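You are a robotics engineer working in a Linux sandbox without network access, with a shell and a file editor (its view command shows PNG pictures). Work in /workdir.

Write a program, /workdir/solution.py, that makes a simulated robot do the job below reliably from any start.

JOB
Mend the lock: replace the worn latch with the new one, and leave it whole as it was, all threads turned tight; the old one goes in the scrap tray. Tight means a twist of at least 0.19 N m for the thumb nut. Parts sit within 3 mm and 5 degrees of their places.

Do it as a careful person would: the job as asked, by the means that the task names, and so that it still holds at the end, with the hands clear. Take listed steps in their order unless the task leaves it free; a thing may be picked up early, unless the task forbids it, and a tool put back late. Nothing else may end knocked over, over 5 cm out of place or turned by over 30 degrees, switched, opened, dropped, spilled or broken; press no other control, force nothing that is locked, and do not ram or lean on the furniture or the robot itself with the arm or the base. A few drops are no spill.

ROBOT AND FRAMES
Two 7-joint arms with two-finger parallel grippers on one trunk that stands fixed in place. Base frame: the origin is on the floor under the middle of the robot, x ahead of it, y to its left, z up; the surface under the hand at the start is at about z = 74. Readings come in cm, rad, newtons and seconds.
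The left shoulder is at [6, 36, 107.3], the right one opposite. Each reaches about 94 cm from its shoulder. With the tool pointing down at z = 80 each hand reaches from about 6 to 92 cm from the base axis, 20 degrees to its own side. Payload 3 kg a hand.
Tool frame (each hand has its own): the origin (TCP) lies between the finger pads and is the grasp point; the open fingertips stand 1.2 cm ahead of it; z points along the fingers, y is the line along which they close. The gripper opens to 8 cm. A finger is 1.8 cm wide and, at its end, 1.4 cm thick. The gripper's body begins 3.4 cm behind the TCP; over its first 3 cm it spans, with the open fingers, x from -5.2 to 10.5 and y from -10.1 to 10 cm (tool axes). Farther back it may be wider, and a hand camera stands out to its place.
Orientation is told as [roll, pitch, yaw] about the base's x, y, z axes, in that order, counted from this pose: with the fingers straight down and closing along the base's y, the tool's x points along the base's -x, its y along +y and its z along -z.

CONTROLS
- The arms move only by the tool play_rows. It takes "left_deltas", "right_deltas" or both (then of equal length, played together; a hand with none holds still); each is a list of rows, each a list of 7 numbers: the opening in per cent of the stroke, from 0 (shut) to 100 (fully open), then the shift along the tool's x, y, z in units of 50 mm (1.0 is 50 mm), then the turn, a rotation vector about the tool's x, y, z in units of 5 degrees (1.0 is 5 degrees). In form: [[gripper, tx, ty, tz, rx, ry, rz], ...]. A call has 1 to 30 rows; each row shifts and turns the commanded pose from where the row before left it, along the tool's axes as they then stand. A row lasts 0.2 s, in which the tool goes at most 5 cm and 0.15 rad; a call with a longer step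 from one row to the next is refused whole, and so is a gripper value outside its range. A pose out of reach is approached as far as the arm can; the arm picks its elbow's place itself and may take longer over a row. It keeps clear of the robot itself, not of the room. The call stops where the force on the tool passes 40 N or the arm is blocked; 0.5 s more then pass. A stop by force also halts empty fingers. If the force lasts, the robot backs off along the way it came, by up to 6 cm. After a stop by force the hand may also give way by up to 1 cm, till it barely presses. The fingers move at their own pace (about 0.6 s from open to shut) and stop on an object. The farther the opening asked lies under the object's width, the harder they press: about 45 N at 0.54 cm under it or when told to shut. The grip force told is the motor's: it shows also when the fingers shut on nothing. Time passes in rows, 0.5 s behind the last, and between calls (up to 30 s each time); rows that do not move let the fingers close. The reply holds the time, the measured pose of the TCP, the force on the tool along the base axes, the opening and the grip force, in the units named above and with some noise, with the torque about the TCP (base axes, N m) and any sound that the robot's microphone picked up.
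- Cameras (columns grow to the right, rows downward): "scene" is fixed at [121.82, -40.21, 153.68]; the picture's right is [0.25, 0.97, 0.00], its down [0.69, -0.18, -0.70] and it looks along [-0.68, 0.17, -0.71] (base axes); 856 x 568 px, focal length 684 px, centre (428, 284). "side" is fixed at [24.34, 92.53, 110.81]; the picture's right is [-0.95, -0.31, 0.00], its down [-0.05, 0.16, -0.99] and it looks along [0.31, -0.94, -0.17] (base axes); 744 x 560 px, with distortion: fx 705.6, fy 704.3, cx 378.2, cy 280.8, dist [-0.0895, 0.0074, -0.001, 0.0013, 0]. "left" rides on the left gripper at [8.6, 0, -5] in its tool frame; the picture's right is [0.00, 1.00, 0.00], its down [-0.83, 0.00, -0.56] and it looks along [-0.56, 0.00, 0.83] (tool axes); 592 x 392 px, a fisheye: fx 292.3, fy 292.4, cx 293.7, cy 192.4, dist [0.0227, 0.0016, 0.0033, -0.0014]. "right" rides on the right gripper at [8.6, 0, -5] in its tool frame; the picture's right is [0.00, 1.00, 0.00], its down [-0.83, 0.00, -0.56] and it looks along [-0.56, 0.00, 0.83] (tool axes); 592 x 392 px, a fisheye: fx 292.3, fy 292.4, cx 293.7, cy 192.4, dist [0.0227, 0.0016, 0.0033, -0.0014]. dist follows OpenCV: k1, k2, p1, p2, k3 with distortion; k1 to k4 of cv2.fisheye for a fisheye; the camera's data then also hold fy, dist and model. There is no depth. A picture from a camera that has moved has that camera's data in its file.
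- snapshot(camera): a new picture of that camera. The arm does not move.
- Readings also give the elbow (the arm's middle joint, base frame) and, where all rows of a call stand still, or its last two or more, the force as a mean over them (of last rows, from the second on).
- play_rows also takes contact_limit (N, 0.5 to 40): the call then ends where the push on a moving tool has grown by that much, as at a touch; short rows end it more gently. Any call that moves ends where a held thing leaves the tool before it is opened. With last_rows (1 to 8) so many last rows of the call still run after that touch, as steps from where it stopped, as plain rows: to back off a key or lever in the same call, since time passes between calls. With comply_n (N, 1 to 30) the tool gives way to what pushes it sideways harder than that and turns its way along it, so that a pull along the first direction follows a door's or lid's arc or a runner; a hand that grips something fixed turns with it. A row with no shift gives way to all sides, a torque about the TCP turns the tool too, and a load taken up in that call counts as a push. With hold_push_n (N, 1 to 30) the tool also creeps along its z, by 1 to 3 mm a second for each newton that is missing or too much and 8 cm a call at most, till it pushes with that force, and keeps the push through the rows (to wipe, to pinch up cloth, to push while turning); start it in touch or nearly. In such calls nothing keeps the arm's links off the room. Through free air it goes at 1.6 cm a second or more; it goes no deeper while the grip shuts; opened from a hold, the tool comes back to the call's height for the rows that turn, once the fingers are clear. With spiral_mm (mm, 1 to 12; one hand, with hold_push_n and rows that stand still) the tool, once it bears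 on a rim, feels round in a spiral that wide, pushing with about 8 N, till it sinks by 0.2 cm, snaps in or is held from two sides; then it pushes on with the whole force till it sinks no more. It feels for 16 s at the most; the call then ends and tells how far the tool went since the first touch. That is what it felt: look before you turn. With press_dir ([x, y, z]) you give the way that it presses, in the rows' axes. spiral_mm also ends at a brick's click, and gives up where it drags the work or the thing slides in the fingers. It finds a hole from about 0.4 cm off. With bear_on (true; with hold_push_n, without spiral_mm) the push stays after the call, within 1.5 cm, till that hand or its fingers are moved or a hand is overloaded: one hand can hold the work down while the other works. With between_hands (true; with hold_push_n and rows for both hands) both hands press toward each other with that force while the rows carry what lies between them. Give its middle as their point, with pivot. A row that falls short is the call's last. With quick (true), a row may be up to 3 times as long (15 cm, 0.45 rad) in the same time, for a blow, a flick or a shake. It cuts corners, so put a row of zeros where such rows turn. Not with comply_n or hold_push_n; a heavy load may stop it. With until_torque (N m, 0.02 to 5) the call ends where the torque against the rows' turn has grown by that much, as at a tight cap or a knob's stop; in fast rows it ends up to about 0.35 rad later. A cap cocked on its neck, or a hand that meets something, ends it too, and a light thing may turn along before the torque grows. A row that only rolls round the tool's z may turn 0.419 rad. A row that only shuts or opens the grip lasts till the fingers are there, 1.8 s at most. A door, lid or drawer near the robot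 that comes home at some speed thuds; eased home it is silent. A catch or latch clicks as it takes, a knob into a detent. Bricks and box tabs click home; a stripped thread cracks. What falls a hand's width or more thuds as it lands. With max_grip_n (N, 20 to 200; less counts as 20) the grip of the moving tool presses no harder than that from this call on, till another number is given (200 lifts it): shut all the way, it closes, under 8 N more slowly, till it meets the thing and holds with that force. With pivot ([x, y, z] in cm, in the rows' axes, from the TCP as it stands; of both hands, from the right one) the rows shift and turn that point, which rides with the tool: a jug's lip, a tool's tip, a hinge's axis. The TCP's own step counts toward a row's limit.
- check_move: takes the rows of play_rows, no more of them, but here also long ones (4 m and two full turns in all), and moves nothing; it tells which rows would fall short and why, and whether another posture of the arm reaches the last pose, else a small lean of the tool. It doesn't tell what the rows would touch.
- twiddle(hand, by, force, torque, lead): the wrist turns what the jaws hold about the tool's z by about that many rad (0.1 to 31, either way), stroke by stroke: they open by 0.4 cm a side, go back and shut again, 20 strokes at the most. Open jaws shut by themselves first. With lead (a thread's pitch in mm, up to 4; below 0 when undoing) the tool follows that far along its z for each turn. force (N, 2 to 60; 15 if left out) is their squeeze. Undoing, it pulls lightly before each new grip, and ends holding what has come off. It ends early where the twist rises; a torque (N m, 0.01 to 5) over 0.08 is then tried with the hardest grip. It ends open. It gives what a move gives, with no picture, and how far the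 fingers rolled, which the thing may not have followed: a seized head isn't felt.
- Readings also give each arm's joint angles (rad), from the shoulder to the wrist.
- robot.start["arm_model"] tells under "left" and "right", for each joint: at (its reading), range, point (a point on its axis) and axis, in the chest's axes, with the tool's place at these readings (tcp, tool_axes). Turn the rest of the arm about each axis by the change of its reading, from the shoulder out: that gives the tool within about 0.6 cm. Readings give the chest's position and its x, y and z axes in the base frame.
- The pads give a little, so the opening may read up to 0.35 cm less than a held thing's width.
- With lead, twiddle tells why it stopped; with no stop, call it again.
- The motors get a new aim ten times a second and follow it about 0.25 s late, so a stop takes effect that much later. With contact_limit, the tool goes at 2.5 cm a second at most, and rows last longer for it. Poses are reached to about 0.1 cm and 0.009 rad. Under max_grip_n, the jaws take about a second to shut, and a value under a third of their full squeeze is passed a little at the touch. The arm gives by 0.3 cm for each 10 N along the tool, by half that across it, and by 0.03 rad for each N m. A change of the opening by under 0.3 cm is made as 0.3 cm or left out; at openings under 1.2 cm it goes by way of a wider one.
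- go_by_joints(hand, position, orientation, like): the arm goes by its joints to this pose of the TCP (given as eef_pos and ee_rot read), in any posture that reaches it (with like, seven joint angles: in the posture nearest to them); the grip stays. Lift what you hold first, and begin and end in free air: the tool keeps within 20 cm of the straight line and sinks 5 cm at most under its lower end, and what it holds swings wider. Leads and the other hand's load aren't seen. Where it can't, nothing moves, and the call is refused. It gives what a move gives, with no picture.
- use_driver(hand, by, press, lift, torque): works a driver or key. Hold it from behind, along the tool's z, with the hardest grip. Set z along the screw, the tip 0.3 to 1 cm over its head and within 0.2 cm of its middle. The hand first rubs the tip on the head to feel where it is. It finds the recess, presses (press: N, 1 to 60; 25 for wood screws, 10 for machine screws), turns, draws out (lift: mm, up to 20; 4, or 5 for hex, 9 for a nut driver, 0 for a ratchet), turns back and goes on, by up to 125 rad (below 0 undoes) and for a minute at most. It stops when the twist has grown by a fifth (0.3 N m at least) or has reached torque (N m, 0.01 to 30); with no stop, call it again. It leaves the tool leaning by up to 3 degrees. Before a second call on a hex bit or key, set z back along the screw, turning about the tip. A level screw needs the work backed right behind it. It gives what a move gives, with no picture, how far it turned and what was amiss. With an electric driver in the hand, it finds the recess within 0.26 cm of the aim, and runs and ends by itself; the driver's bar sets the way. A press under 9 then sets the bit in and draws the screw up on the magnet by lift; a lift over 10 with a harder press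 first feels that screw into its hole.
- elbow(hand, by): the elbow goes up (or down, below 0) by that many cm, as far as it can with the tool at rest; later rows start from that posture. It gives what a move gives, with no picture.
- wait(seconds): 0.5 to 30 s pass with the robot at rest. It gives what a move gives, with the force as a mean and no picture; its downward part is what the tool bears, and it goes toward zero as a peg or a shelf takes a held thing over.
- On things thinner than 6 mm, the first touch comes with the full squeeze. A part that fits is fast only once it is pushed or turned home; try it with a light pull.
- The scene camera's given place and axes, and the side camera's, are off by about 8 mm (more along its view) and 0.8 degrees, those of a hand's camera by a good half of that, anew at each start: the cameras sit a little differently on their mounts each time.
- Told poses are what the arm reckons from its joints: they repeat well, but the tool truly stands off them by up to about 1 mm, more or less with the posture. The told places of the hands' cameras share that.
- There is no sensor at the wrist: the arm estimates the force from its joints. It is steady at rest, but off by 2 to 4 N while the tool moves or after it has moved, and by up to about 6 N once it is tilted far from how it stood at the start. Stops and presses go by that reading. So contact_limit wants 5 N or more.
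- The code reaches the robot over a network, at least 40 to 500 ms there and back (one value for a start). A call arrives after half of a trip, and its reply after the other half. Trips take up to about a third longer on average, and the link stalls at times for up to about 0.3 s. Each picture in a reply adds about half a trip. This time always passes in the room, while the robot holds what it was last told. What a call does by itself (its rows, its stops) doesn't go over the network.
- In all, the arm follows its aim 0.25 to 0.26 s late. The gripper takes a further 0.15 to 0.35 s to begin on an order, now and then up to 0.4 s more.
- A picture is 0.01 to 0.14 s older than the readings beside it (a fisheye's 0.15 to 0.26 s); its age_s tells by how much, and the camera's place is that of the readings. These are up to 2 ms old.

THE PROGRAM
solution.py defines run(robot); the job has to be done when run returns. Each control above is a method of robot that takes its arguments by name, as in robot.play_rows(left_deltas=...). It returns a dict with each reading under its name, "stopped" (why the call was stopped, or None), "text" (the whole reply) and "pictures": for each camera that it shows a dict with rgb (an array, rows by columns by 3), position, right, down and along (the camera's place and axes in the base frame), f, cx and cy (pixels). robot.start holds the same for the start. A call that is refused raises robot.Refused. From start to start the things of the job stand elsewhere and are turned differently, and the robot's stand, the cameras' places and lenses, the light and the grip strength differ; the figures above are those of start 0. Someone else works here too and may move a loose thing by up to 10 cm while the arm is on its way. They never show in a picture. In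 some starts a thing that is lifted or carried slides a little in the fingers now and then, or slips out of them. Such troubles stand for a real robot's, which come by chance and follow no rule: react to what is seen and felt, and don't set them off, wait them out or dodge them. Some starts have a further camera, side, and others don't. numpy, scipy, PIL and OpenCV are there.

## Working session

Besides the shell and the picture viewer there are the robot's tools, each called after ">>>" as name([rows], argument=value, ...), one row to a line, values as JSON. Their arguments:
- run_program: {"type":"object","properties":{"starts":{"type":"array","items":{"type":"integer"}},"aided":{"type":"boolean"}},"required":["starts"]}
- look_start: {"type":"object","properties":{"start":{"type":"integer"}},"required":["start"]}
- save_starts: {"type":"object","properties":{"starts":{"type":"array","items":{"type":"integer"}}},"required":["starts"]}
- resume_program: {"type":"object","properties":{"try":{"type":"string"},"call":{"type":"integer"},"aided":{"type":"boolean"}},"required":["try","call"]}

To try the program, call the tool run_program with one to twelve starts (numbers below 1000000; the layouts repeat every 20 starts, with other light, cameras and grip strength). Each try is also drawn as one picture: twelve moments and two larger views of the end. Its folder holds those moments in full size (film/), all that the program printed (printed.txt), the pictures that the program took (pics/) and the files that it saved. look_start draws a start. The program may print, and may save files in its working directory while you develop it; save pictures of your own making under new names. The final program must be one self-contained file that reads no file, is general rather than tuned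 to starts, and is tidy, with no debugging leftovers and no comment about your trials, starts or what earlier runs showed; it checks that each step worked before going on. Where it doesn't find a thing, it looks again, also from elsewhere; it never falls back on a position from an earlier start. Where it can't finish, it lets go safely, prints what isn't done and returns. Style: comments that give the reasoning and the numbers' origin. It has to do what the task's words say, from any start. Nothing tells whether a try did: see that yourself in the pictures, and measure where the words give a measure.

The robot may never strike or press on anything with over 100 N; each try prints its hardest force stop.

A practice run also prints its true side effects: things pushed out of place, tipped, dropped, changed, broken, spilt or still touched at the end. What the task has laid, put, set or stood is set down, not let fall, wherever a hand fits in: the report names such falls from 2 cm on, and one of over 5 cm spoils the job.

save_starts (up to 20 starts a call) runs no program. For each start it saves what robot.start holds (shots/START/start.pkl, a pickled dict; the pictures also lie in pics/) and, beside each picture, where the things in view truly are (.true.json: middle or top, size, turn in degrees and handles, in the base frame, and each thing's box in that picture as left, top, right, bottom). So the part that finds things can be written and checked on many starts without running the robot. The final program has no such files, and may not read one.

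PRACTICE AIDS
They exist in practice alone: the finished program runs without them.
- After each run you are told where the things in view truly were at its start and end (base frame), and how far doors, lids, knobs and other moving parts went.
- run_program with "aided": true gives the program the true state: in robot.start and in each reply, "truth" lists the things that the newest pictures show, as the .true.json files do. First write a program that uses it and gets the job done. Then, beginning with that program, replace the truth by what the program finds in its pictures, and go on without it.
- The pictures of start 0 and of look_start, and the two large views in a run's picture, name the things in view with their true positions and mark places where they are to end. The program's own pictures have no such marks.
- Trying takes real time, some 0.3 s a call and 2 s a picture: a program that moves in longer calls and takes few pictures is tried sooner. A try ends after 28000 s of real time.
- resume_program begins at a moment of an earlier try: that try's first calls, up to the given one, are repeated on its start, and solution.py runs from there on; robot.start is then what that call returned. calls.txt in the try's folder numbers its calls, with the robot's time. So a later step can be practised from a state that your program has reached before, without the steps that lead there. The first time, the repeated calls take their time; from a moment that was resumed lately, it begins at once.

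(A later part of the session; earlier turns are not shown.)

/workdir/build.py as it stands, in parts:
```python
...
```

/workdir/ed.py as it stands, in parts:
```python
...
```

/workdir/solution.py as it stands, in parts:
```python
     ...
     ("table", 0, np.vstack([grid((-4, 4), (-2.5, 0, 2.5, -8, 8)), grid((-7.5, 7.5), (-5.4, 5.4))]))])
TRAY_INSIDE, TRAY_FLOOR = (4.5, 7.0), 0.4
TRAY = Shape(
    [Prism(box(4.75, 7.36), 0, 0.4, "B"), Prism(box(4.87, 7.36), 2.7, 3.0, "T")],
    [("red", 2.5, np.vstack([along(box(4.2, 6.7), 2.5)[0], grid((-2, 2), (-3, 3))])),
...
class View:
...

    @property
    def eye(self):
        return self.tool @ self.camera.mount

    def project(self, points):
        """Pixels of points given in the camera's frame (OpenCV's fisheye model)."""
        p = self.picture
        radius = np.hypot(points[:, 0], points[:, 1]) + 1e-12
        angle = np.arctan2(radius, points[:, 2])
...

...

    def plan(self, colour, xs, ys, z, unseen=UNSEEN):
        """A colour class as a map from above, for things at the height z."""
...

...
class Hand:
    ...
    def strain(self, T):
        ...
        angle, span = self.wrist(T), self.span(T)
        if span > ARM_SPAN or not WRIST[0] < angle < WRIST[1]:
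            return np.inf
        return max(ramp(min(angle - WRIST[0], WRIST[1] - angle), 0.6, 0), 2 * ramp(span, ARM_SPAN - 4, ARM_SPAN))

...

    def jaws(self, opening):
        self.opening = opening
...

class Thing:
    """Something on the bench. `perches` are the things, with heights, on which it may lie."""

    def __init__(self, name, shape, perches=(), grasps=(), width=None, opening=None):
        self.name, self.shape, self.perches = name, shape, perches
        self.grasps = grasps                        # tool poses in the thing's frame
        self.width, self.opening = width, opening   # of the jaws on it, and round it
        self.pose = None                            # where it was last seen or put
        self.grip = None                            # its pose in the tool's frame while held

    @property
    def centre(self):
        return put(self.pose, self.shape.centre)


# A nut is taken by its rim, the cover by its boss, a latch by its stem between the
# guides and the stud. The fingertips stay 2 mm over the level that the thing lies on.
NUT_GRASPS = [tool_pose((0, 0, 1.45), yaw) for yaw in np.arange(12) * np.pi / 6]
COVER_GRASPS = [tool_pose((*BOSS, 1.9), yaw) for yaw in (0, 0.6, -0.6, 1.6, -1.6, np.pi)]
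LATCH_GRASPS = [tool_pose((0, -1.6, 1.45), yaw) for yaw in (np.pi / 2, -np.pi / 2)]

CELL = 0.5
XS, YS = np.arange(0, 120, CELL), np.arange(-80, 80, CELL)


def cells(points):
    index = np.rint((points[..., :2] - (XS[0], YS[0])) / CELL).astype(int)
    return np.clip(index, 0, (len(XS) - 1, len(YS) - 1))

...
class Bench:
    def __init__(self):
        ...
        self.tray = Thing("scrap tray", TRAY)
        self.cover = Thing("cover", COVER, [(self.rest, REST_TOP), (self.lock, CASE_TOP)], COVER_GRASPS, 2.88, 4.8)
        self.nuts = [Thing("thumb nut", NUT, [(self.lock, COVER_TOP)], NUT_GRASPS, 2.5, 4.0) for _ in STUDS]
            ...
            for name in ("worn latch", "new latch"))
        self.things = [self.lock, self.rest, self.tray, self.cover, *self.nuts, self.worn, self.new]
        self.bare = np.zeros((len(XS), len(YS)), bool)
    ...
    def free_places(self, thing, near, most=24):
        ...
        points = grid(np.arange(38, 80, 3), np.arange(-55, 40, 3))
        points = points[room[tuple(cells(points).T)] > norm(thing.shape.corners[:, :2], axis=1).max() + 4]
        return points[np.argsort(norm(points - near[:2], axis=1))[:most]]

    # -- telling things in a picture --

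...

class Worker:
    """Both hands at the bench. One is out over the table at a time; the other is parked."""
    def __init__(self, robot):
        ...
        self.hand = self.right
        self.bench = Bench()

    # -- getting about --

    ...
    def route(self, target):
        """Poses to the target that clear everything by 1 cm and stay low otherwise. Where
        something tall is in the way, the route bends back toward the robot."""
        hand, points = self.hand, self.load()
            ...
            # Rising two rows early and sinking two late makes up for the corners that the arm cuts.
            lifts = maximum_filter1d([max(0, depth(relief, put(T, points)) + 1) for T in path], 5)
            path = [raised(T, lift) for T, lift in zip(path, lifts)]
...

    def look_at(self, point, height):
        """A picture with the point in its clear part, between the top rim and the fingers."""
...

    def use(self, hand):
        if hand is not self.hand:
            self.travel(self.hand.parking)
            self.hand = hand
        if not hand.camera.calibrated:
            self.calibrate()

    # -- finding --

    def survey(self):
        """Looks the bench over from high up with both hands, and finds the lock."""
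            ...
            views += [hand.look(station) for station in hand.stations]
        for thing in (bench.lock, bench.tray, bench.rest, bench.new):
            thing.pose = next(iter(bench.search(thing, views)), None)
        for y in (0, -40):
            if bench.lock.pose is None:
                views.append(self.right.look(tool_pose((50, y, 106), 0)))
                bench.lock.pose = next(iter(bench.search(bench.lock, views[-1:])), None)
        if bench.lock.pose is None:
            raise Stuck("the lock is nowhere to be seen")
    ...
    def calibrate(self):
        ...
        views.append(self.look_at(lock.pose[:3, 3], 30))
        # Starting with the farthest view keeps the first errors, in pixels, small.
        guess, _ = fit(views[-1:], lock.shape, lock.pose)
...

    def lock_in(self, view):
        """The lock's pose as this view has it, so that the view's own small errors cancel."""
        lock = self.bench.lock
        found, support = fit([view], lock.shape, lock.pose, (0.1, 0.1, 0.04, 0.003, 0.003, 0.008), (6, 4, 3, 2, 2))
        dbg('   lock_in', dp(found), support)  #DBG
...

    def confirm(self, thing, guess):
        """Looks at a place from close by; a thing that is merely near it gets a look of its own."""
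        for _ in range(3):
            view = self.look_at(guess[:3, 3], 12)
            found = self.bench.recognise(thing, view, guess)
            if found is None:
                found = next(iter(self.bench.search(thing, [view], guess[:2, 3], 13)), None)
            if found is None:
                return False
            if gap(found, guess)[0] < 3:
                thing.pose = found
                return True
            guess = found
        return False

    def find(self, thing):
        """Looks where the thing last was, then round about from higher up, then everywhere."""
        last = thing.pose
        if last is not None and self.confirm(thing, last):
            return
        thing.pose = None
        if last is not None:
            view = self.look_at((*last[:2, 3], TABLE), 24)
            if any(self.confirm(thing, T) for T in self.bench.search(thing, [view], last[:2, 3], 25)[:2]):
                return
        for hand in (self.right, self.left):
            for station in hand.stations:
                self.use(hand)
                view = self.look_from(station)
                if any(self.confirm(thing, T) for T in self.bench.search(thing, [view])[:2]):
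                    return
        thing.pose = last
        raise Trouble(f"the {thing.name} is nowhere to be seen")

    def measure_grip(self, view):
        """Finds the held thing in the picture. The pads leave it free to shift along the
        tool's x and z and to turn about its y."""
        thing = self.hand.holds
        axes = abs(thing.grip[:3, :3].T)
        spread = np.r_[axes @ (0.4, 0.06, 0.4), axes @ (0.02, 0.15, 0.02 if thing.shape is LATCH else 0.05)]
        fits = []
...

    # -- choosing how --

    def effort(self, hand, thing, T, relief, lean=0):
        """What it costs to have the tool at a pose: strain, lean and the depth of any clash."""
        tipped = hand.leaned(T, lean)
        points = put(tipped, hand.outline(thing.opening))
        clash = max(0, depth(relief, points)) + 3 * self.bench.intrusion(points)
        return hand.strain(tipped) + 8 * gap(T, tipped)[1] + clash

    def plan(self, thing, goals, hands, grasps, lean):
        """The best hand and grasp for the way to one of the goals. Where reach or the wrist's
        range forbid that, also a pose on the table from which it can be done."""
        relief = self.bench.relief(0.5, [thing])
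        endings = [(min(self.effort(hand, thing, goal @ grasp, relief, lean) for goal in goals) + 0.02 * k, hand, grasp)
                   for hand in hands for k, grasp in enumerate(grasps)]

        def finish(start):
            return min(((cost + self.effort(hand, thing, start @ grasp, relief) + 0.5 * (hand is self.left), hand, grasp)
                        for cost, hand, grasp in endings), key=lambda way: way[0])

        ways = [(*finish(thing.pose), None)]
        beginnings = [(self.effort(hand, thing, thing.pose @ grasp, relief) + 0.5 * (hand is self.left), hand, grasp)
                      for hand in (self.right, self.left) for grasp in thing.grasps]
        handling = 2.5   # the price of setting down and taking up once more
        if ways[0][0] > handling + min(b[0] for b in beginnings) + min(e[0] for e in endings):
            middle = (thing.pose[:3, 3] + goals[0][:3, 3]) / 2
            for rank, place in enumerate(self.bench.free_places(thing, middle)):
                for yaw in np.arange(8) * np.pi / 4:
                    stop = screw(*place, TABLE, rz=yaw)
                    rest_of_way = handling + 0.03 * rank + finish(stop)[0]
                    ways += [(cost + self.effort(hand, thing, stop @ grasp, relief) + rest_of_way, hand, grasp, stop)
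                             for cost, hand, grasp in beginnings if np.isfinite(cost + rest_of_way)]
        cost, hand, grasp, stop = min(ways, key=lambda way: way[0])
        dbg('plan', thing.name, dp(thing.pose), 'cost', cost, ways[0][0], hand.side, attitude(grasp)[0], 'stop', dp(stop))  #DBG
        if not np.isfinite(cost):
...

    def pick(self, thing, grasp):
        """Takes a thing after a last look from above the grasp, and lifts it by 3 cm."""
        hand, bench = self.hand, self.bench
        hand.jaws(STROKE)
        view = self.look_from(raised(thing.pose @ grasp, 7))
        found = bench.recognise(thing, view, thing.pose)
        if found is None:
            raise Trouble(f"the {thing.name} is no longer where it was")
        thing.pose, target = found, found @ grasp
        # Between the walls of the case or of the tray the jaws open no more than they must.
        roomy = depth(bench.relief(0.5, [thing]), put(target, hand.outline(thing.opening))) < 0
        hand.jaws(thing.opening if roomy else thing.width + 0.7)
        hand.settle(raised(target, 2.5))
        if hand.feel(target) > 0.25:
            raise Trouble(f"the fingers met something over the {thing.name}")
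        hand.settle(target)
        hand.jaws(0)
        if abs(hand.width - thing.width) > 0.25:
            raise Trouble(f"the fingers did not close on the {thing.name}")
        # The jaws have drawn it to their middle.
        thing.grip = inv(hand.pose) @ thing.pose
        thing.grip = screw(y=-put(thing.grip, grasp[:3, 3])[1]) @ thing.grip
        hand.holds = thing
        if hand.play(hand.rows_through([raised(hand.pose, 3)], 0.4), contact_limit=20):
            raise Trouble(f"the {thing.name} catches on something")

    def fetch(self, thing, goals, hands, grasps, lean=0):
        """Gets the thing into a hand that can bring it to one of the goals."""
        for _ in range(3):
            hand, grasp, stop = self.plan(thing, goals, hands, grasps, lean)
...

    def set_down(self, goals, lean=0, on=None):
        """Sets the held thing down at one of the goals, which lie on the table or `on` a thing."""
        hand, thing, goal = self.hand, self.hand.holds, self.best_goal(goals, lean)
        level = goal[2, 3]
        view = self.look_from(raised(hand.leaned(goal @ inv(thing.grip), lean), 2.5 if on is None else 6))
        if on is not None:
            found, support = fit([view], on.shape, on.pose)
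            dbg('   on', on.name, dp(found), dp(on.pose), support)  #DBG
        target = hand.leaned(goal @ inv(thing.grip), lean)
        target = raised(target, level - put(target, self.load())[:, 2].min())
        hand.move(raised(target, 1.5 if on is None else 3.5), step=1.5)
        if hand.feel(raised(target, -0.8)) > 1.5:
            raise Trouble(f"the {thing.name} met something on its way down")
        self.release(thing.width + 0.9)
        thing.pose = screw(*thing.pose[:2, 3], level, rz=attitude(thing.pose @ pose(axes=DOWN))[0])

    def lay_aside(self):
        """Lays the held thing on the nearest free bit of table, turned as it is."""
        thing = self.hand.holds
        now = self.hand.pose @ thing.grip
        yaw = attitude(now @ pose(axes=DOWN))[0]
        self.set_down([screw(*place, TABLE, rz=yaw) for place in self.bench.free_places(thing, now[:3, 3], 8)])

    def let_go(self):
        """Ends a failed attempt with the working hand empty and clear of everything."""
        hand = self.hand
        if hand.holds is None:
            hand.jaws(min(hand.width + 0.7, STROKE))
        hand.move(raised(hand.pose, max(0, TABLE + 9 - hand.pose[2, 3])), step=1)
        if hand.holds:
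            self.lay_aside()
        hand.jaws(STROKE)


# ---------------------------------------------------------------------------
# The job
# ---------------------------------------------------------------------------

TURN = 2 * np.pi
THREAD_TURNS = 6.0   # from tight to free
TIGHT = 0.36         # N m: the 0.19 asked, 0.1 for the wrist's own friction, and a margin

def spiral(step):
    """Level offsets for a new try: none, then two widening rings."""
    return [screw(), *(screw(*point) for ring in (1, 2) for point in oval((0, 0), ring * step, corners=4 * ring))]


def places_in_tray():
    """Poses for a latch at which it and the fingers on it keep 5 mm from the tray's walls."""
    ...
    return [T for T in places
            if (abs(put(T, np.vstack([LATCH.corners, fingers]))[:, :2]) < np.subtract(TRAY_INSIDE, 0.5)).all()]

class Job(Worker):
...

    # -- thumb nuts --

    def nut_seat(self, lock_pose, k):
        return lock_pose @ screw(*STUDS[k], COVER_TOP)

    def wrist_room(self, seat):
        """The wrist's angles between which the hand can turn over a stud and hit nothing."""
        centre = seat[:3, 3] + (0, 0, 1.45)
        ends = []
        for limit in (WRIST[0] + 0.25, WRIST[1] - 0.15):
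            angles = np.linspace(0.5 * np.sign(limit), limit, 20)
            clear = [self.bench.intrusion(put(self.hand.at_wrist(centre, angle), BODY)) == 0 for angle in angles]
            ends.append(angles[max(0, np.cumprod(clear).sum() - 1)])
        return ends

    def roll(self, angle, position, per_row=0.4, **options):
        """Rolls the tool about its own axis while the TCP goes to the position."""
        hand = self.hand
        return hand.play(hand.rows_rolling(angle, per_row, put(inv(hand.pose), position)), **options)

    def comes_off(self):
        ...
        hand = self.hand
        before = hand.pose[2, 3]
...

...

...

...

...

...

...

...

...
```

```bash
cd /workdir && cat > e2.py <<'E'
from ed import *
# ---------------- bench
between(b,'class Thing:','CELL = 0.5','''class Thing:
    """Something on the bench. `levels` are the heights over the table at which it can lie flat."""

    def __init__(self, name, shape, levels=(0,), grasps=(), width=None, opening=None):
        self.name, self.shape, self.levels = name, shape, TABLE + np.array(levels)
        self.grasps = grasps                        # tool poses in the thing's frame
        self.width, self.opening = width, opening   # of the jaws on it, and round it
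        self.pose = None                            # where it was last seen or put
        self.grip = None                            # its pose in the tool's frame while held

    @property
    def centre(self):
        return put(self.pose, self.shape.centre)

    def lies_flat(self, level):
        return tilt(self.pose) < 0.1 and abs(self.pose[2, 3] - TABLE - level) < 0.25


# A nut is taken by its rim, the cover by its boss, a latch by its stem: best between the
# guides and the stud. The fingertips stay 2 mm over the level that the thing lies on.
GRASP_HEIGHT = 1.45
NUT_GRASPS = [tool_pose((0, 0, GRASP_HEIGHT), yaw) for yaw in np.arange(12) * np.pi / 6]
COVER_GRASPS = [tool_pose((*BOSS, 1.9), yaw) for yaw in (0, 0.6, -0.6, 1.6, -1.6, 2.4, -2.4, np.pi)]
ROLLS = [about((0, 0, 0.55), screw(ry=k * np.pi / 2)) for k in range(4)]   # about a latch's stem
LATCH_GRASPS = [roll @ tool_pose((0, y, GRASP_HEIGHT), yaw)
                for roll in ROLLS for y in (-1.6, 0.2, -3, -4.4) for yaw in (np.pi / 2, -np.pi / 2)]

''')
between(b,'        self.cover = Thing(','        self.things =','''        self.cover = Thing("cover", COVER, (0, REST_TOP, CASE_TOP), COVER_GRASPS, 2.88, 4.8)
        self.nuts = [Thing("thumb nut", NUT, (0, COVER_TOP), NUT_GRASPS, 2.5, 4.0) for _ in STUDS]
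        self.worn, self.new = (
            Thing(name, shape, (0, TRAY_FLOOR, LATCH_SEAT[2, 3]), LATCH_GRASPS, 1.0, 2.6)
            for name, shape in (("worn latch", WORN_LATCH), ("new latch", NEW_LATCH)))
''')
sub(b,'''        points = points[room[tuple(cells(points).T)] > norm(thing.shape.corners[:, :2], axis=1).max() + 4]
''','''        room = room[tuple(cells(points).T)]
        points = points[room > min(norm(thing.shape.corners[:, :2], axis=1).max() + 4, room.max() - 1)]
''')
between(b,'    # -- telling things in a picture --',None,'''    def is_clear(self, view, thing, T):
        """Whether the table is still bare where the thing is to lie; the map learns it if not."""
        ground = put(T, np.vstack([thing.shape.samples[:, :3], thing.shape.centre])) * (1, 1, 0) + (0, 0, TABLE)
        taken = view.colour_at("table", ground, unseen=1) < 0.3
        if taken.mean() > 0.1:
            self.bare &= view.plan("table", XS, YS, TABLE, unseen=1) > 0.3
        return taken.mean() <= 0.1

    # -- telling things in pictures --

    def is_lookalike(self, thing, T):
        """A nut is easily mistaken for its twin or for the cover's boss."""
        if thing.shape is not NUT:
            return False
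        known = [nut.centre for nut in self.nuts if nut is not thing and nut.pose is not None]
        known.append(put(self.cover.pose, (*BOSS, 1.2)))
        return min(norm(put(T, NUT.centre) - point) for point in known) < 1.8

    def match(self, thing, views, guesses, spread, reaches=WIDE):
        """The best fit from any of the guesses, and its merit: edges and colour both count."""
        best, best_merit = None, 0
        for guess in guesses:
            T, support = fit(views, thing.shape, guess, spread, reaches)
            colour = np.mean([view.resemblance(thing.shape.pattern[:1], T) for view in views])
            merit = support * ramp(colour, 0.2, 0.7)
            if merit > best_merit and thing.shape.underside(T) > TABLE - 0.4 and not self.is_lookalike(thing, T):
                best, best_merit = T, merit
        return best, best_merit

    def recognise(self, thing, view):
        """Whether one picture shows the thing where it should be; if so, its pose is refined."""
        T, merit = self.match(thing, [view], [thing.pose], ON_A_LEVEL)
        dbg('   recognise', thing.name, dp(T), merit)  #DBG
        if merit < 0.45 or gap(T, thing.pose)[0] > 1.5:
            return False
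        thing.pose = T
        return True

    def examine(self, thing, views, expected):
        """The thing's pose by close pictures from two sides, wherever and however it has
        fallen, or None. A right fit has a merit of about 0.85, a wrong one up to 0.6."""
        shape = thing.shape
        T, merit = self.match(thing, views, [expected @ turn for turn in shape.tumbles], ANYHOW)
        dbg('   expected', thing.name, dp(T), merit)  #DBG
        if merit < 0.75:
            spots = [s for level in (np.arange(0, 5, 1.1) if thing.grasps else [0])
                     for s in spot(views, shape, TABLE + level, expected[:2, 3], 13, 3)]
            spots = [S for _, S in sorted(spots, key=lambda s: -s[0]) if not self.is_lookalike(thing, S)]
            guesses = [S @ turn for S in spots[:7] for turn in shape.tumbles]
            T, merit = max((T, merit), self.match(thing, views, guesses, ANYHOW), key=lambda pair: pair[1])
            if merit > 0.3:
                T, merit = self.match(thing, views, [T @ turn for turn in shape.tumbles], ANYHOW)
            dbg('   searched', thing.name, dp(T), merit)  #DBG
        if merit < 0.5:
            return None
        # Lying flat on a known level is the likelier story, if it fits about as well.
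        level = min(thing.levels, key=lambda level: abs(level - T[2, 3]))
        flat, flat_merit = self.match(thing, views, [screw(*T[:2, 3], level, rz=heading(T))], ON_A_LEVEL, NEAR)
        dbg('   flat', dp(flat), flat_merit)  #DBG
        return flat if flat_merit > merit - 0.07 and gap(flat, T)[1] < 0.2 else T

    def search(self, thing, views, centre=(60, 0), radius=45):
        """Places at which pictures from afar may show the thing, the likeliest first."""
        found = []
        for view in views:
            for score, S in spot([view], thing.shape, TABLE, centre, radius, 6):
                # A pattern hardly tells head from tail.
                T, merit = self.match(thing, [view], [S, S @ screw(rz=np.pi)], ON_A_LEVEL, NEAR)
                if merit > 0:
                    found.append((score * merit, T))
        return sorted(found, key=lambda pair: -pair[0])
''')
# ---------------- hand
sub(h,'''        if span > ARM_SPAN or not WRIST[0] < angle < WRIST[1]:
            return np.inf''','''        if span > ARM_SPAN or not WRIST[0] < angle < WRIST[1] or norm(attitude(T)[1]) > 0.8:
            return np.inf''')
sub(h,'''    def jaws(self, opening):''','''    def lift(self, height):
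        """Lifts gently; tells whether the load came free."""
        return not self.play(self.rows_through([raised(self.pose, height)], 0.4), contact_limit=20)

    def jaws(self, opening):''')
# ---------------- handling
sub(w,'''        self.bench = Bench()
''','''        self.bench = Bench()
        self.failed_grasps = []
''')
sub(w,'''        """Poses to the target that clear everything by 1 cm and stay low otherwise. Where
        something tall is in the way, the route bends back toward the robot."""''','''        """Poses to the target that stay low but clear everything by 1.8 cm, since a load may
        slide down by over 1 cm. Round something tall, the route bends back toward the robot."""''')
sub(w,'put(T, points)) + 1) for T in path], 5)','put(T, points)) + 1.8) for T in path], 5)')
between(w,'    def look_at(self','    def use(self','''    def look_at(self, point, height, wrist=0):
        """A picture with the point in its clear part, between the top rim and the fingers."""
        above = self.hand.at_wrist(np.add(point, (0, 0, height)), wrist)
        return self.look_from(self.vantage(above @ screw(max(0, 0.5 * height - 5))))

''')
between(w,'        for thing in (bench.lock, bench.tray','        if bench.lock.pose is None:\n            raise','''        for thing in (bench.lock, bench.tray, bench.rest, bench.new):
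            self.note_place(thing, views)
        for y in (0, -40):
            if bench.lock.pose is None:
                views.append(self.right.look(tool_pose((50, y, 106), 0)))
                self.note_place(bench.lock, views[-1:])
''')
sub(w,'''    def survey(self):''','''    def note_place(self, thing, views):
        thing.pose = next((T for merit, T in self.bench.search(thing, views) if merit > 0.3), None)

    def survey(self):''')
between(w,'        # Starting with the farthest view','    def lock_in','''        if hand is self.right:   # the first to see the lock from near; the left takes its word
            guess, spread = fit(views[-1:], lock.shape, lock.pose, ON_A_LEVEL, WIDE)[0], ON_A_LEVEL
        else:
            guess, spread = lock.pose, PINNED
        # The lock has many parallel edges, so the fit is begun from several mounts.
        camera, trials = hand.camera, []
        for shift in np.vstack([np.zeros(3), 0.5 * np.eye(3), -0.5 * np.eye(3)]):
            camera.mount = NOMINAL_MOUNT @ screw(*shift)
            trials.append((*fit(views, lock.shape, guess, spread, (20, *WIDE), calibrate=True), camera.mount))
        found, support, camera.mount = max(trials, key=lambda trial: trial[1])
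        dbg('calibrated', hand.side, dp(found), [round(float(t[1]), 2) for t in trials], dd(inv(NOMINAL_MOUNT) @ camera.mount))  #DBG
        if support < 0.6:
            raise Trouble(f"the {hand.side} camera's pictures do not fit the lock")
        camera.calibrated = True
        if hand is self.right:
            lock.pose = found

''')
sub(w,'(0.1, 0.1, 0.04, 0.003, 0.003, 0.008), (6, 4, 3, 2, 2))','PINNED, NEAR)')
between(w,'    def confirm(self','    # -- choosing how --','''    def confirm(self, thing, guess):
        """Looks at a place from close by; a thing that is merely near it gets looks of its own."""
        for _ in range(3):
            centre = put(guess, thing.shape.centre)
            views = [self.look_at(centre, 11, wrist) for wrist in (0.6, -0.7)]
            guess = self.bench.examine(thing, views, guess)
            if guess is None:
                return False
            if norm(put(guess, thing.shape.centre) - centre) < 3:
                thing.pose = guess
                return True
        return False

    def find(self, thing):
        """Looks where the thing last was, then round about from higher up, then everywhere."""
        def tracked_down(view, *area):
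            return any(self.confirm(thing, T) for _, T in self.bench.search(thing, [view], *area)[:3])

        last = thing.pose
        if last is not None and self.confirm(thing, last):
            return
        for wrist in (0, -1.5) if last is not None else ():
            if tracked_down(self.look_at((*last[:2, 3], TABLE), 26, wrist), last[:2, 3], 25):
                return
        for hand in (self.right, self.left):
            self.use(hand)
            if any(tracked_down(self.look_from(station)) for station in hand.stations):
                return
        raise Trouble(f"the {thing.name} is nowhere to be seen")

    def measure_grip(self, view):
        """Checks how the held thing sits. The pads let it slide down and turn about the tool's y.
        One picture tells that to about 3 mm, so a smaller change is not believed."""
        thing = self.hand.holds
        fits = []
        for turn, slide in itertools.product((0, 0.25, -0.25, 0.6, -0.6), (0, 0.5, 1, 1.5)):
            guess = view.tool @ screw(z=slide, ry=turn) @ thing.grip
            fits.append(fit([view], thing.shape, guess, (0.15, 0.05, 0.3, 0.02, 0.1, 0.02), WIDE, view.tool))
            if fits[0][1] > 0.75:
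                break
        found, support = max(fits, key=lambda pair: pair[1])
        shift, turn = gap(inv(thing.grip), inv(found) @ view.tool)
        dbg('   grip', thing.name, dp(found), 'change', dd(inv(view.tool) @ found @ inv(thing.grip)), 'support %.2f %.2f' % (fits[0][1], support), 'SLID' * bool(support > 0.55 and (shift > 0.35 or turn > 0.08)))  #DBG
        if support > 0.55 and (shift > 0.35 or turn > 0.08):
            thing.grip = inv(view.tool) @ found
        view.screens.append((thing.grip, thing.shape.prisms))

''')
between(w,'    def effort(self','    def plan(self','''    def effort(self, hand, thing, T, relief, lean=0):
        """What it costs to have the tool at a pose: strain, lean, the depth of any clash, and
        having failed there before."""
        tipped = hand.leaned(T, lean)
        strain = hand.strain(tipped)
        if np.isinf(strain):
            return strain
        points = put(tipped, hand.outline(thing.opening))
        clash = max(0, depth(relief, points)) + 3 * self.bench.intrusion(points)
        failures = sum(max(gap(T, failed)) < 0.45 for failed in self.failed_grasps)
        return strain + 8 * gap(T, tipped)[1] + clash + 2 * failures

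''')
sub(w,'''        relief = self.bench.relief(0.5, [thing])
        endings = [(min(self.effort(hand, thing, goal @ grasp, relief, lean) for goal in goals) + 0.02 * k, hand, grasp)
                   for hand in hands for k, grasp in enumerate(grasps)]
''','''        relief = self.bench.relief(0.5, [thing])

        def cost_at(hand, T, grasp, lean=0):
            return self.effort(hand, thing, T @ grasp, relief, lean) + 0.25 * (hand is self.left)

        def usable(T, grasps):
            """The grasps that come from above, each with a small price for its rank."""
            return enumerate(grasp for grasp in grasps if (T @ grasp)[2, 2] < -0.7)

        endings = [(min(cost_at(hand, goal, grasp, lean) for goal in goals) + 0.05 * rank, hand, grasp)
                   for hand in hands for rank, grasp in usable(goals[0], grasps)]
        beginnings = [(cost_at(hand, thing.pose, grasp) + 0.05 * rank, hand, grasp)
                      for hand in (self.right, self.left) for rank, grasp in usable(thing.pose, thing.grasps)]
''')
between(w,'        def finish(start):','        cost, hand, grasp, stop = min','''        def finish(start):
            return min(((cost + cost_at(hand, start, grasp), hand, grasp)
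                        for cost, hand, grasp in cheapest(endings, 8)), key=lambda way: way[0])

        ways = [(cost + cost_at(hand, thing.pose, grasp), hand, grasp, None) for cost, hand, grasp in endings]
        handling = 2.5   # the price of setting down and taking up once more
        if min(way[0] for way in ways) > handling + cheapest(beginnings, 1)[0][0] + cheapest(endings, 1)[0][0]:
            middle = (thing.pose[:3, 3] + goals[0][:3, 3]) / 2
            for rank, place in enumerate(self.bench.free_places(thing, middle)):
                for yaw in np.arange(8) * np.pi / 4:
                    stop = screw(*place, TABLE, rz=yaw) @ thing.stance
                    rest_of_way = handling + 0.03 * rank + finish(stop)[0]
                    ways += [(cost + cost_at(hand, stop, grasp) + rest_of_way, hand, grasp, stop)
                             for cost, hand, grasp in cheapest(beginnings, 8)]
''')
sub(w,"'cost', cost, ways[0][0], hand.side, attitude(grasp)[0], 'stop'","'cost', cost, hand.side, dd(grasp @ pose(axes=DOWN)), 'stop'")
sub(w,'''class Worker:''','''def cheapest(options, most):
    """The first of some options, each a tuple that begins with its cost."""
    return sorted(options, key=lambda option: option[0])[:most]


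class Worker:''')
sub(w,'cost, hand, grasp, stop = min(ways, key=lambda way: way[0])','cost, hand, grasp, stop = cheapest(ways, 1)[0]')
sub(b,'''    def lies_flat(self''','''    @property
    def stance(self):
        """How it lies on a level when it is laid down as it is: a latch has four sides for that."""
        if self.grasps is not LATCH_GRASPS:
            return screw()
        return min(ROLLS, key=lambda roll: tilt(self.pose @ inv(roll)))

    def lies_flat(self''')
between(w,'    def pick(self','    def fetch(self','''    def pick(self, thing, grasp):
        """Takes a thing after a last look from above the grasp, and lifts it by 3 cm."""
        hand, bench = self.hand, self.bench
        hand.jaws(STROKE)
        if not bench.recognise(thing, self.look_from(raised(thing.pose @ grasp, 7))):
            self.failed_grasps.append(thing.pose @ grasp)
            raise Trouble(f"the {thing.name} is no longer where it was")
        target = thing.pose @ grasp
        # Between the walls of the case or of the tray the jaws open no more than they must.
        roomy = depth(bench.relief(0.5, [thing]), put(target, hand.outline(thing.opening))) < 0
        hand.jaws(thing.opening if roomy else thing.width + 0.7)
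        hand.settle(backed(target, 2.5))
        short = hand.feel(target)
        if short < 0.4:   # enough of the pads is beside the thing
            hand.settle(target if short < 0.2 else backed(hand.pose, 0.1))
            hand.jaws(0)
        if short >= 0.4 or abs(hand.width - thing.width) > 0.25:
            self.failed_grasps.append(target)
            raise Trouble(f"the fingers got no hold of the {thing.name}")
        # The jaws have drawn it to their middle.
        thing.grip = inv(hand.pose) @ thing.pose
        thing.grip = screw(y=-put(thing.grip, grasp[:3, 3])[1]) @ thing.grip
        hand.holds = thing
        if not hand.lift(3):
            self.failed_grasps.append(target)
            self.release(thing.width + 0.7)
            raise Trouble(f"the {thing.name} catches on something")

''')
between(w,'    def set_down(self',None,'''    def set_down(self, goals, lean=0, on=None):
        """Sets the held thing down at one of the goals: poses on the table, or in the frame
        of the thing `on` which it is to lie. A look first shows that the place is as it was."""
        hand, bench, thing = self.hand, self.bench, self.hand.holds
        frame = screw() if on is None else on.pose
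        goal = self.best_goal([frame @ goal for goal in goals], lean)
        view = self.look_from(raised(hand.leaned(goal @ inv(thing.grip), lean), 2.5 if on is None else 4.5))
        if on is None and not bench.is_clear(view, thing, goal):
            raise Trouble(f"the place for the {thing.name} is taken")
        if on is not None:
            if not (bench.recognise(on, view) or self.confirm(on, on.pose)):
                raise Trouble(f"the {on.name} is no longer where it was")
            goal = self.best_goal([on.pose @ goal for goal in goals], lean)
        target = hand.leaned(goal @ inv(thing.grip), lean)
        target = raised(target, thing.shape.underside(goal) - put(target, self.load())[:, 2].min())
        if on is not None:
            self.travel(raised(target, 4.5))
        hand.move(raised(target, 2.5 if on is None else 4), step=1.5)
        # A load that has slid down unseen touches early; a rim in the way does so sooner still.
        if hand.feel(raised(target, -0.8)) > 0.8 + 1.7:
            raise Trouble(f"the {thing.name} met something on its way down")
        self.release(thing.width + 0.9)

    def lay_aside(self):
        """Lays the held thing on a free bit of table near by."""
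        hand, thing = self.hand, self.hand.holds
        thing.pose = hand.pose @ thing.grip
        self.set_down([screw(*place, TABLE, rz=heading(thing.pose) + turn) @ thing.stance
                       for place in self.bench.free_places(thing, thing.pose[:3, 3], 8)
                       for turn in (0, 1, -1, 2, -2)])

    def let_go(self):
        """Ends a failed attempt with the working hand empty and clear of everything."""
        hand = self.hand
        for _ in range(4):
            try:
                if hand.holds is None:
                    hand.jaws(min(hand.width + 0.7, STROKE))
                hand.move(raised(hand.pose, max(0, TABLE + 9 - hand.pose[2, 3])), step=1)
                if hand.holds:
                    self.lay_aside()
                return hand.jaws(STROKE)
            except Trouble as trouble:
                print(f"Trouble: {trouble}.")
                dbg('TROUBLE in let_go', trouble)  #DBG
        # No chosen place would do: it is lowered onto whatever lies under it.
        if hand.holds:
            hand.feel(raised(hand.pose, TABLE - hand.pose[2, 3]))
            self.release(hand.holds.opening)
''')
E
python3 e2.py && cat > e3.py <<'E'
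from ed import *
sub(j,'np.vstack([LATCH.corners, fingers])','np.vstack([WORN_LATCH.corners, fingers])')
sub(j,'''def spiral(step):
    """Level offsets for a new try: none, then two widening rings."""
    return [screw(), *(screw(*point) for ring in (1, 2) for point in oval((0, 0), ring * step, corners=4 * ring))]


''','''# How far the tool can be tipped about its y over the table before its body or camera touch.
LEANS = (0, 0.77, -0.42)


''')
sub(j,'''        return lock_pose @ screw(*STUDS[k], COVER_TOP)
''','''        return lock_pose @ screw(*STUDS[k], COVER_TOP)

    def height_on_stud(self, k):
        """How far over the cover the nut was seen on its stud, or None if it is elsewhere."""
        on_seat = inv(self.nut_seat(self.bench.lock.pose, k)) @ self.bench.nuts[k].pose
        if tilt(on_seat) < 0.25 and norm(on_seat[:2, 3]) < 0.4 and on_seat[2, 3] < 0.95:
            return np.clip(on_seat[2, 3], 0, PITCH * THREAD_TURNS)
        return None

    def stand_up(self, nut):
        """Brings a stray nut to the table, and as near to upright as the tool's lean allows.
        That is 68 degrees, from where it falls into its next stance: so one that lies on
        its head takes two rounds, by way of its side."""
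        hand, relief = self.right, self.bench.relief(0.5, [nut])
        axis, rim = nut.pose[:3, 2], put(nut.pose, (0, 0, NUT_RIM))
        yaws = np.arctan2(axis[1], axis[0]) + np.arange(0, TURN, np.pi / 6 if abs(axis[2]) > 0.97 else np.pi)
        height = 1.75   # of the TCP, for the corners of leaning fingers to clear the ground

        def options(upright_poses):
            return [(self.effort(hand, nut, T @ screw(ry=lean), relief) + 0.2 * abs(lean), T @ screw(ry=lean))
                    for T in upright_poses for lean in LEANS]

        starts = options(tool_pose((*rim[:2], NUT.underside(nut.pose) + height), yaw) for yaw in yaws)
        ends = options(hand.at_wrist((*place, TABLE + height), wrist)
                       for place in self.bench.free_places(nut, rim, 40) for wrist in (0, 0.7, -0.7))
        ways = [(a + b + 1.5 * tilt(end @ inv(start) @ nut.pose), start, end) for a, start in starts for b, end in ends]
        cost, start, end = cheapest(ways, 1)[0]
        dbg('stand up', dp(nut.pose), cost, dp(end @ inv(start) @ nut.pose), attitude(start), attitude(end))  #DBG
        if np.isinf(cost):
            return self.shift_toward_right(nut)
        self.use(hand)
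        goal = NUT.resting(end @ inv(start) @ nut.pose, TABLE)
        self.pick(nut, inv(nut.pose) @ start)
        self.set_down([goal])
''')
sub(j,'''        if np.isinf(cost):
            return self.shift_toward_right(nut)
''','''        if np.isinf(cost):
            raise Trouble("the thumb nut is out of reach")
''')
s=open(j).read().replace('(0, 0, 1.45 + height)','(0, 0, GRASP_HEIGHT + height)').replace('(0, 0, 1.45)','(0, 0, GRASP_HEIGHT)');open(j,'w').write(s)
between(j,'    def unscrew(self, k):','    def tighten(self','''    def reach_for_nut(self, k, angle):
        """Lowers the open fingers round the nut on its stud; gives the nut's seat."""
        hand = self.hand
        over = hand.at_wrist(self.bench.nuts[k].pose[:3, 3] + (0, 0, GRASP_HEIGHT), angle)
        seat = self.nut_seat(self.lock_in(self.look_from(raised(over, 7))), k)
        over[:2, 3] = seat[:2, 3]
        hand.jaws(self.bench.nuts[k].opening)
        hand.settle(raised(over, 2.5))
        if hand.feel(over) > 0.25:
            raise Trouble("the fingers met something over the thumb nut")
        return seat

    def unscrew(self, k, height):
        hand, nut = self.hand, self.bench.nuts[k]
        low, high = self.wrist_room(nut.pose)
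        seat = self.reach_for_nut(k, high)
        lead = PITCH * (high - low) / TURN
        for rise in np.arange(height, 2 * THREAD_TURNS * PITCH, lead):
            self.grip_nut(seat, min(rise, THREAD_TURNS * PITCH), high)
            # 1 mm more than the lead keeps a light pull on, so that a free nut stays off the thread.
            self.roll(low - high, hand.pose[:3, 3] + (0, 0, lead + 0.1))
            if self.comes_off():
                nut.grip, hand.holds = inv(NUT_GRASPS[0]), nut
                if hand.lift(1.5):
                    return
                hand.holds = None
        raise Trouble("the thumb nut does not come off")

    def take_nut_off(self, k):
        nut = self.bench.nuts[k]
        self.locate(nut)
        if nut.lies_flat(0):
            return True
        height = self.height_on_stud(k)
        if height is None:
            return self.stand_up(nut)
        self.unscrew(k, height)
        self.bench.lock.shape = CLOSED_LOCK
        # Between the lock and the robot it is out of the way of the other parts.
        places = self.bench.free_places(nut, self.hand.pose[:3, 3] - (10, 0, 0), 4)
        self.set_down([self.hand.at_wrist((*place, TABLE + GRASP_HEIGHT), 0) @ nut.grip for place in places])

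    def start_nut(self, k):
        """Takes the nut, sets it on its stud and turns it until the thread holds; gives the
        nut's seat and how far it was turned."""
        bench, hand, nut = self.bench, self.right, self.bench.nuts[k]
        seat = self.nut_seat(bench.lock.pose, k)
        low, high = self.wrist_room(seat)
        upright = hand.at_wrist(seat[:3, 3] + (0, 0, GRASP_HEIGHT), low)
        self.fetch(nut, [upright @ inv(grasp) for grasp in nut.grasps], [hand], nut.grasps)
        for _ in range(3):
            seat = self.nut_seat(self.lock_in(self.look_from(raised(upright, 3))), k)
            if tilt(upright @ nut.grip) > 0.1:
                raise Trouble("the thumb nut sits askew in the fingers")
            target = screw(*(seat[:3, 3] - (upright @ nut.grip)[:3, 3])) @ upright
            hand.settle(raised(target, 1.5))
            # The stud's tip is 1.2 cm over the cover, the start of its thread 0.6.
            if self.work_in(target, 0.95):
                self.roll(high - low, hand.pose[:3, 3] - (0, 0, 0.1 + PITCH * (high - low) / TURN))
                if not self.comes_off():
                    nut.pose, hand.holds = seat, None
                    return seat, high - low
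            hand.lift(1.5)
        raise Trouble("the thumb nut does not take the thread")

''')
sub(j,'''    def tighten(self, k, turned):''','''    def tighten(self, seat, turned):''')
sub(j,'''        hand, seat = self.hand, self.bench.nuts[k].pose
        low, high''','''        hand = self.hand
        low, high''')
sub(j,'''        hand.jaws(self.bench.nuts[k].opening)
        hand.move(raised(hand.pose, 3), step=1.5)
        return stops == 3''','''        hand.jaws(self.bench.nuts[0].opening)
        hand.move(raised(hand.pose, 3), step=1.5)
        return stops == 3''')
between(j,'    def nut_height(self','    # -- the whole --','''    def nut_height(self, seat):
        """How far a nut stands over the cover, by a touch on its top beside the hole."""
        hand = self.hand
        target = hand.at_wrist(seat[:3, 3] + (0, 0, NUT_HEIGHT + FINGERTIP), 0)
        self.travel(raised(target, 1.5))
        hand.jaws(1.3)
        height = hand.feel(raised(target, -0.5)) - 0.5
        hand.move(raised(target, 2))
        hand.jaws(STROKE)
        dbg('nut height', height)  #DBG
        return height

    def screw_nut_on(self, k):
        nut = self.bench.nuts[k]
        self.locate(nut)
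        height = self.height_on_stud(k)
        if height is not None:
            seat, turned = self.reach_for_nut(k, 0), (THREAD_TURNS - height / PITCH) * TURN
        elif nut.lies_flat(0) or nut.lies_flat(COVER_TOP):
            seat, turned = self.start_nut(k)
        else:
            return self.stand_up(nut)
        return self.tighten(seat, turned) and abs(self.nut_height(seat)) < 0.25

    # -- cover and latches --

    def lies_at(self, thing, place):
        """In its place in the lock, within two thirds of the 3 mm and 5 degrees that the job allows."""
        shift, turn = gap(thing.pose, self.bench.lock.pose @ place)
        return shift < 0.2 and turn < 0.06

    def take_cover_off(self):
        bench, cover = self.bench, self.bench.cover
        self.locate(cover)
        if cover.lies_flat(REST_TOP) or cover.lies_flat(0):
            bench.lock.shape = OPEN_LOCK
            return True
        self.locate(bench.rest)
        places = [screw(z=REST_TOP, rz=yaw) for yaw in (0, np.pi)]
        self.fetch(cover, [bench.rest.pose @ place for place in places], [self.right], cover.grasps)
        self.set_down(places, on=bench.rest)

    def scrap_worn_latch(self):
        bench, worn = self.bench, self.bench.worn
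        self.find(bench.tray)
        self.find(worn)
        corners = put(inv(bench.tray.pose) @ worn.pose, worn.shape.corners)
        if (abs(corners) < (*np.add(TRAY_INSIDE, 0.3), TRAY_TOP)).all():
            return True
        places = [place @ worn.stance for place in places_in_tray()]
        self.fetch(worn, [bench.tray.pose @ place for place in places], [self.right, self.left], worn.grasps, 0.35)
        self.set_down(places, 0.35, bench.tray)

    def insert(self, place, clear):
        """Lowers the held thing to its place in the lock and lets go, from a height at which
        it is clear of all that it has to pass."""
        hand, thing = self.hand, self.hand.holds
        for _ in range(2):
            view = self.look_from(raised(self.bench.lock.pose @ place @ inv(thing.grip), clear + 1))
            target = self.lock_in(view) @ place @ inv(thing.grip)
            if norm(attitude(target)[1]) > 0.2:
                raise Trouble(f"the {thing.name} sits askew in the fingers")
            hand.settle(raised(target, clear))
            if self.work_in(target, 0.3):
                return self.release(thing.width + 0.7)
            hand.lift(clear)
        raise Trouble(f"the {thing.name} does not go into its place")

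    def fit_new_latch(self):
        bench, new = self.bench, self.bench.new
        self.locate(new)
        if self.lies_at(new, LATCH_SEAT):
            return True
        # With the camera toward the tail, the tail and its guides are in the picture.
        self.fetch(new, [bench.lock.pose @ LATCH_SEAT], [self.right], new.grasps[:1])
        self.insert(LATCH_SEAT, 2.2)

    def put_cover_on(self):
        bench, cover, place = self.bench, self.bench.cover, screw(z=CASE_TOP)
        self.locate(cover)
        if self.lies_at(cover, place):
            bench.lock.shape = CLOSED_LOCK
            return True
        self.fetch(cover, [bench.lock.pose @ place], [self.right], cover.grasps)
        self.insert(place, 1.9)

''')
sub(j,'''    # -- thumb nuts --
''','''    def locate(self, thing):
        """Finds a thing for the right hand, which does the fine work."""
        self.use(self.right)
        self.find(thing)
        self.use(self.right)

    def work_in(self, target, within):
        """Lowers a part into a close fit; tells whether it gets within that height of the target.
        The arm's scatter of 1 mm is about the fits' play, so a part that lands on an edge
        is stirred under a light, growing push until it is held from the side."""
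        hand = self.hand
        for radius in (0.15, 0.3, None):
            height = hand.feel(raised(target, -0.4)) - 0.4
            dbg('   work in', height, (hand.pose[:2, 3] - target[:2, 3]))  #DBG
            if height < within or radius is None:
                return height < within
            ring = oval((0, 0), radius, corners=10)
            hand.play(hand.rows_through([screw(x, y, -0.15 - 0.02 * k) @ hand.pose for k, (x, y) in enumerate(ring)],
                                        0.12), contact_limit=14)
            target = pose((*hand.pose[:2, 3], target[2, 3]), target[:3, :3])

    # -- thumb nuts --
''')
sub(j,'''        self.on_stud = [True, True]
''','')
between(j,'    def persist(self','    def do(self','''    def persist(self, step, *arguments):
        for _ in range(14):
            try:
                if step(*arguments):
                    return
            except Trouble as trouble:
                print(f"Trouble: {trouble}.")
                dbg('TROUBLE', trouble)  #DBG
                self.let_go()
        raise Stuck("too many attempts failed")

''')
sub(j,'''        self.travel(self.hand.parking)

''','''        try:
            self.travel(self.hand.parking)
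        except Trouble as trouble:
            print(f"Trouble: {trouble}.")

''')
sub(g,'TRAY_INSIDE, TRAY_FLOOR = (4.5, 7.0), 0.4','TRAY_INSIDE, TRAY_FLOOR, TRAY_TOP = (4.5, 7.0), 0.4, 3.0')
sub(g,'Prism(box(4.87, 7.36), 2.7, 3.0, "T")','Prism(box(4.87, 7.36), 2.7, TRAY_TOP, "T")')
E
python3 e3.py && python3 build.py && python3 - <<'E'
import re
s=open('/workdir/solution.py').read()
print([m for m in set(re.findall(r'\bLATCH\b.{0,20}',s))])
E
```

```text
1531 lines
[]
```

```bash
cd /workdir && cat > e4.py <<'E'
from ed import *
between(w,'    def lay_aside(self):','    def let_go','''    def lay_aside(self):
        """Lays the held thing on a free bit of table near by: flat if the tool can lean
        that far, and otherwise as it hangs."""
        hand, thing = self.hand, self.hand.holds
        thing.pose = hand.pose @ thing.grip
        places = self.bench.free_places(thing, thing.pose[:3, 3], 8)
        goals = [screw(*place, TABLE, rz=heading(thing.pose) + turn) @ thing.stance
                 for place in places for turn in (0, 1, -1, 2, -2)]
        goals += [thing.shape.resting(hand.at_wrist((*place, 0), 0) @ thing.grip, TABLE) for place in places]
        self.set_down(goals)

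''')
sub(w,'''        def finish(start):''','''        if not beginnings:
            raise Trouble(f"the {thing.name} lies so that no grasp fits")

        def finish(start):''')
between(j,'        hand, relief = self.right, self.bench.relief(0.5, [nut])','        dbg(\'stand up\'','''        relief = self.bench.relief(0.5, [nut])
        axis, rim = nut.pose[:3, 2], put(nut.pose, (0, 0, NUT_RIM))
        yaws = np.arctan2(axis[1], axis[0]) + np.arange(0, TURN, np.pi / 6 if abs(axis[2]) > 0.97 else np.pi)
        places = self.bench.free_places(nut, rim, 40)
        height = 1.75   # of the TCP, for the corners of leaning fingers to clear the ground

        def options(hand, upright_poses):
            return [(self.effort(hand, nut, T @ screw(ry=lean), relief) + 0.2 * abs(lean) + 0.5 * (hand is self.left),
                     T @ screw(ry=lean)) for T in upright_poses for lean in LEANS]

        ways = []
        for hand in (self.right, self.left):
            starts = options(hand, [tool_pose((*rim[:2], NUT.underside(nut.pose) + height), yaw) for yaw in yaws])
            ends = options(hand, [hand.at_wrist((*place, TABLE + height), wrist)
                                  for place in places for wrist in (0, 0.7, -0.7)])
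            ways += [(a + b + 1.5 * tilt(end @ inv(start) @ nut.pose), hand, start, end)
                     for a, start in starts for b, end in ends]
        cost, hand, start, end = cheapest(ways, 1)[0]
''')
E
python3 e4.py && python3 build.py && cat > off2.py <<'E'
from off import *
import glob,re
for p in ('p3_hand','p4_bench','p5_handling','p6_job'): exec(open(f'/workdir/src/{p}.py').read())
exec(''.join(l for l in open('/workdir/src/dbg.py').read().split('def dbg_play')[0].splitlines(True)[4:]))
def dd(D): return '[%.2f %.2f %.2f | %.1f %.1f %.1f]'%(*D[:3,3],*np.degrees(Rotation.from_matrix(D[:3,:3]).as_rotvec()))
def dbg(*a): print('      ',*[np.round(x,2) if isinstance(x,(float,np.ndarray)) else x for x in a])
def tr(v,name): return [(t['centre'],t['yaw']+90,t.get('tilt')) for t in v.truth if name in t['name']]
E
cat > t10.py <<'E'
from off2 import *
B=Bench();B.cover.pose=screw(64.1,-16,78)
t=time.time()
V=[look('runs/017_start9',k) for k in (37,38)];print(tr(V[0],'nut'));T=B.examine(B.nuts[0],V,screw(52.6,-14.8,74));print(dp(T),put(T,NUT.centre),time.time()-t)
V=[look('runs/017_start9',k) for k in (10,11)];T=B.examine(B.nuts[0],V,screw(57.3,-14.2,79.6));print(dp(T),put(T,NUT.centre),time.time()-t)
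class H: pass
W=Worker.__new__(Worker);W.hand=H();n=W.hand.holds=B.nuts[0]
for d,k in (('5',10),('5',11),('9',46),('9',59)):
    n.grip=inv(NUT_GRASPS[0]);v=look('runs/017_start'+d,k);W.measure_grip(v);print(put(v.tool@n.grip,NUT.centre),tr(v,'nut')[0])
for s in range(12):
    V=[look('runs/017_start%d'%s,k) for k in range(4)];t=time.time();o=[]
    for th,nm in ((B.lock,None),(B.tray,'tray'),(B.rest,'rest'),(B.new,'new')):
        r=B.search(th,V);c=[x for v in V for x in tr(v,nm)][0][0] if nm else r[0][1][:3,3]
        ok=[m for m,T in r if norm(T[:2,3]-c[:2])<2];no=[m for m,T in r if norm(T[:2,3]-c[:2])>=2]
        o.append('%s %.2f/%.2f'%(th.name[-5:],max(ok+[0]),max(no+[0])))
    print(s,*o,'%.0fs'%(time.time()-t))
E
python3 t10.py
```

```text
1541 lines
[([53.0, -14.8, 74.9], -59.0, 180), ([47.1, -19.0, 74.9], -24.0, 0)]
          expected thumb nut None 0
          searched thumb nut (47.22 -18.94 73.93 y1.6 t2.3) 0.76
          flat (47.13 -18.94 74.00 y1.0 t0.0) 0.8
(47.13 -18.94 74.00 y1.0 t0.0) [ 47.132 -18.944  74.898] 2.9130024909973145
          expected thumb nut None 0
          searched thumb nut (60.31 -21.95 78.32 y0.0 t0.7) 0.94
          flat (60.32 -21.94 78.30 y-0.1 t0.0) 0.94
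(60.32 -21.94 78.30 y-0.1 t0.0) [ 60.316 -21.938  79.202] 5.754914999008179
          grip thumb nut (49.89 -19.10 75.48 y20.9 t0.7) change [0.14 0.00 1.14 | -0.0 0.6 0.0] support 0.30 0.91 SLID
[ 49.9   -19.092  76.375] ([50.0, -19.0, 76.2], -33.0, 0)
          grip thumb nut (49.91 -19.09 75.37 y21.3 t0.2) change [0.14 -0.00 1.16 | -0.0 0.4 0.0] support 0.30 0.95 SLID
[ 49.908 -19.085  76.271] ([50.0, -19.0, 76.2], -27.0, 0)
          grip thumb nut (63.46 -12.69 80.72 y-149.0 t13.0) change [-0.01 0.00 0.14 | 0.1 -13.1 0.0] support 0.43 0.57 SLID
[ 63.632 -12.589  81.595] ([63.2, -12.8, 81.6], 152.0, 180)
          grip thumb nut (63.71 -12.59 80.95 y-148.6 t4.2) change [-0.03 -0.00 -0.12 | -0.0 4.2 0.0] support 0.41 0.41 
[ 63.649 -12.629  81.72 ] ([63.0, -13.0, 81.8], -44.0, 159)
0 lock 0.63/0.00  tray 0.97/0.26  rest 0.61/0.14 latch 0.91/0.49 6s
1 lock 0.70/0.00  tray 0.89/0.39  rest 0.82/0.13 latch 0.91/0.43 6s
2 lock 0.64/0.00  tray 0.95/0.36  rest 0.71/0.13 latch 0.99/0.44 5s
3 lock 0.80/0.00  tray 0.95/0.14  rest 0.76/0.08 latch 0.97/0.36 5s
4 lock 0.52/0.00  tray 0.99/0.20  rest 0.79/0.12 latch 0.97/0.35 5s
5 lock 0.90/0.00  tray 0.96/0.36  rest 0.93/0.15 latch 0.93/0.48 5s
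6 lock 0.85/0.00  tray 0.86/0.27  rest 0.91/0.11 latch 0.91/0.36 5s
7 lock 0.80/0.00  tray 0.86/0.20  rest 0.89/0.14 latch 0.99/0.49 5s
8 lock 0.68/0.00  tray 0.86/0.29  rest 0.83/0.12 latch 0.95/0.33 5s
9 lock 0.85/0.00  tray 0.98/0.27  rest 0.92/0.16 latch 0.93/0.43 5s
10 lock 0.76/0.00  tray 0.93/0.22  rest 0.82/0.15 latch 0.99/0.40 5s
11 lock 0.79/0.00  tray 0.97/0.52  rest 0.78/0.23 latch 0.91/0.33 5s
```

```bash
cd /workdir && cat > t11.py <<'E'
from off2 import *
V=[look('runs/017_start9',k) for k in (37,38)]
for g in (screw(52.6,-14.8,74)@NUT.tumbles[1],screw(53,-14.8,74)@NUT.tumbles[1]):
    T,s=fit(V,NUT,g,ANYHOW,WIDE);print(dp(T),s,NUT.underside(T),[v.resemblance(NUT.pattern[:1],T) for v in V])
ims=drawn(4,(420,420))
for v in V:
    uv=v.project(put(inv(v.eye)@T,[NUT.centre]))[0];ims.append(cv2.resize(cv2.getRectSubPix(np.uint8(np.dstack([v.colours['brass'],v.colours['yellow'],v.colours['rust']])*255),(105,105),tuple(uv.tolist())),(420,420)))
sheet(ims,4)
E
python3 t11.py
```

```text
(53.04 -14.83 75.25 y0.4 t175.2) 0.40145985401459855 73.35353226159414 [np.float32(0.8501517), np.float32(1.0)]
(53.08 -14.73 75.79 y-0.3 t176.8) 0.6911764705882353 73.92151889598094 [np.float32(0.74716127), np.float32(0.8368514)]
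```

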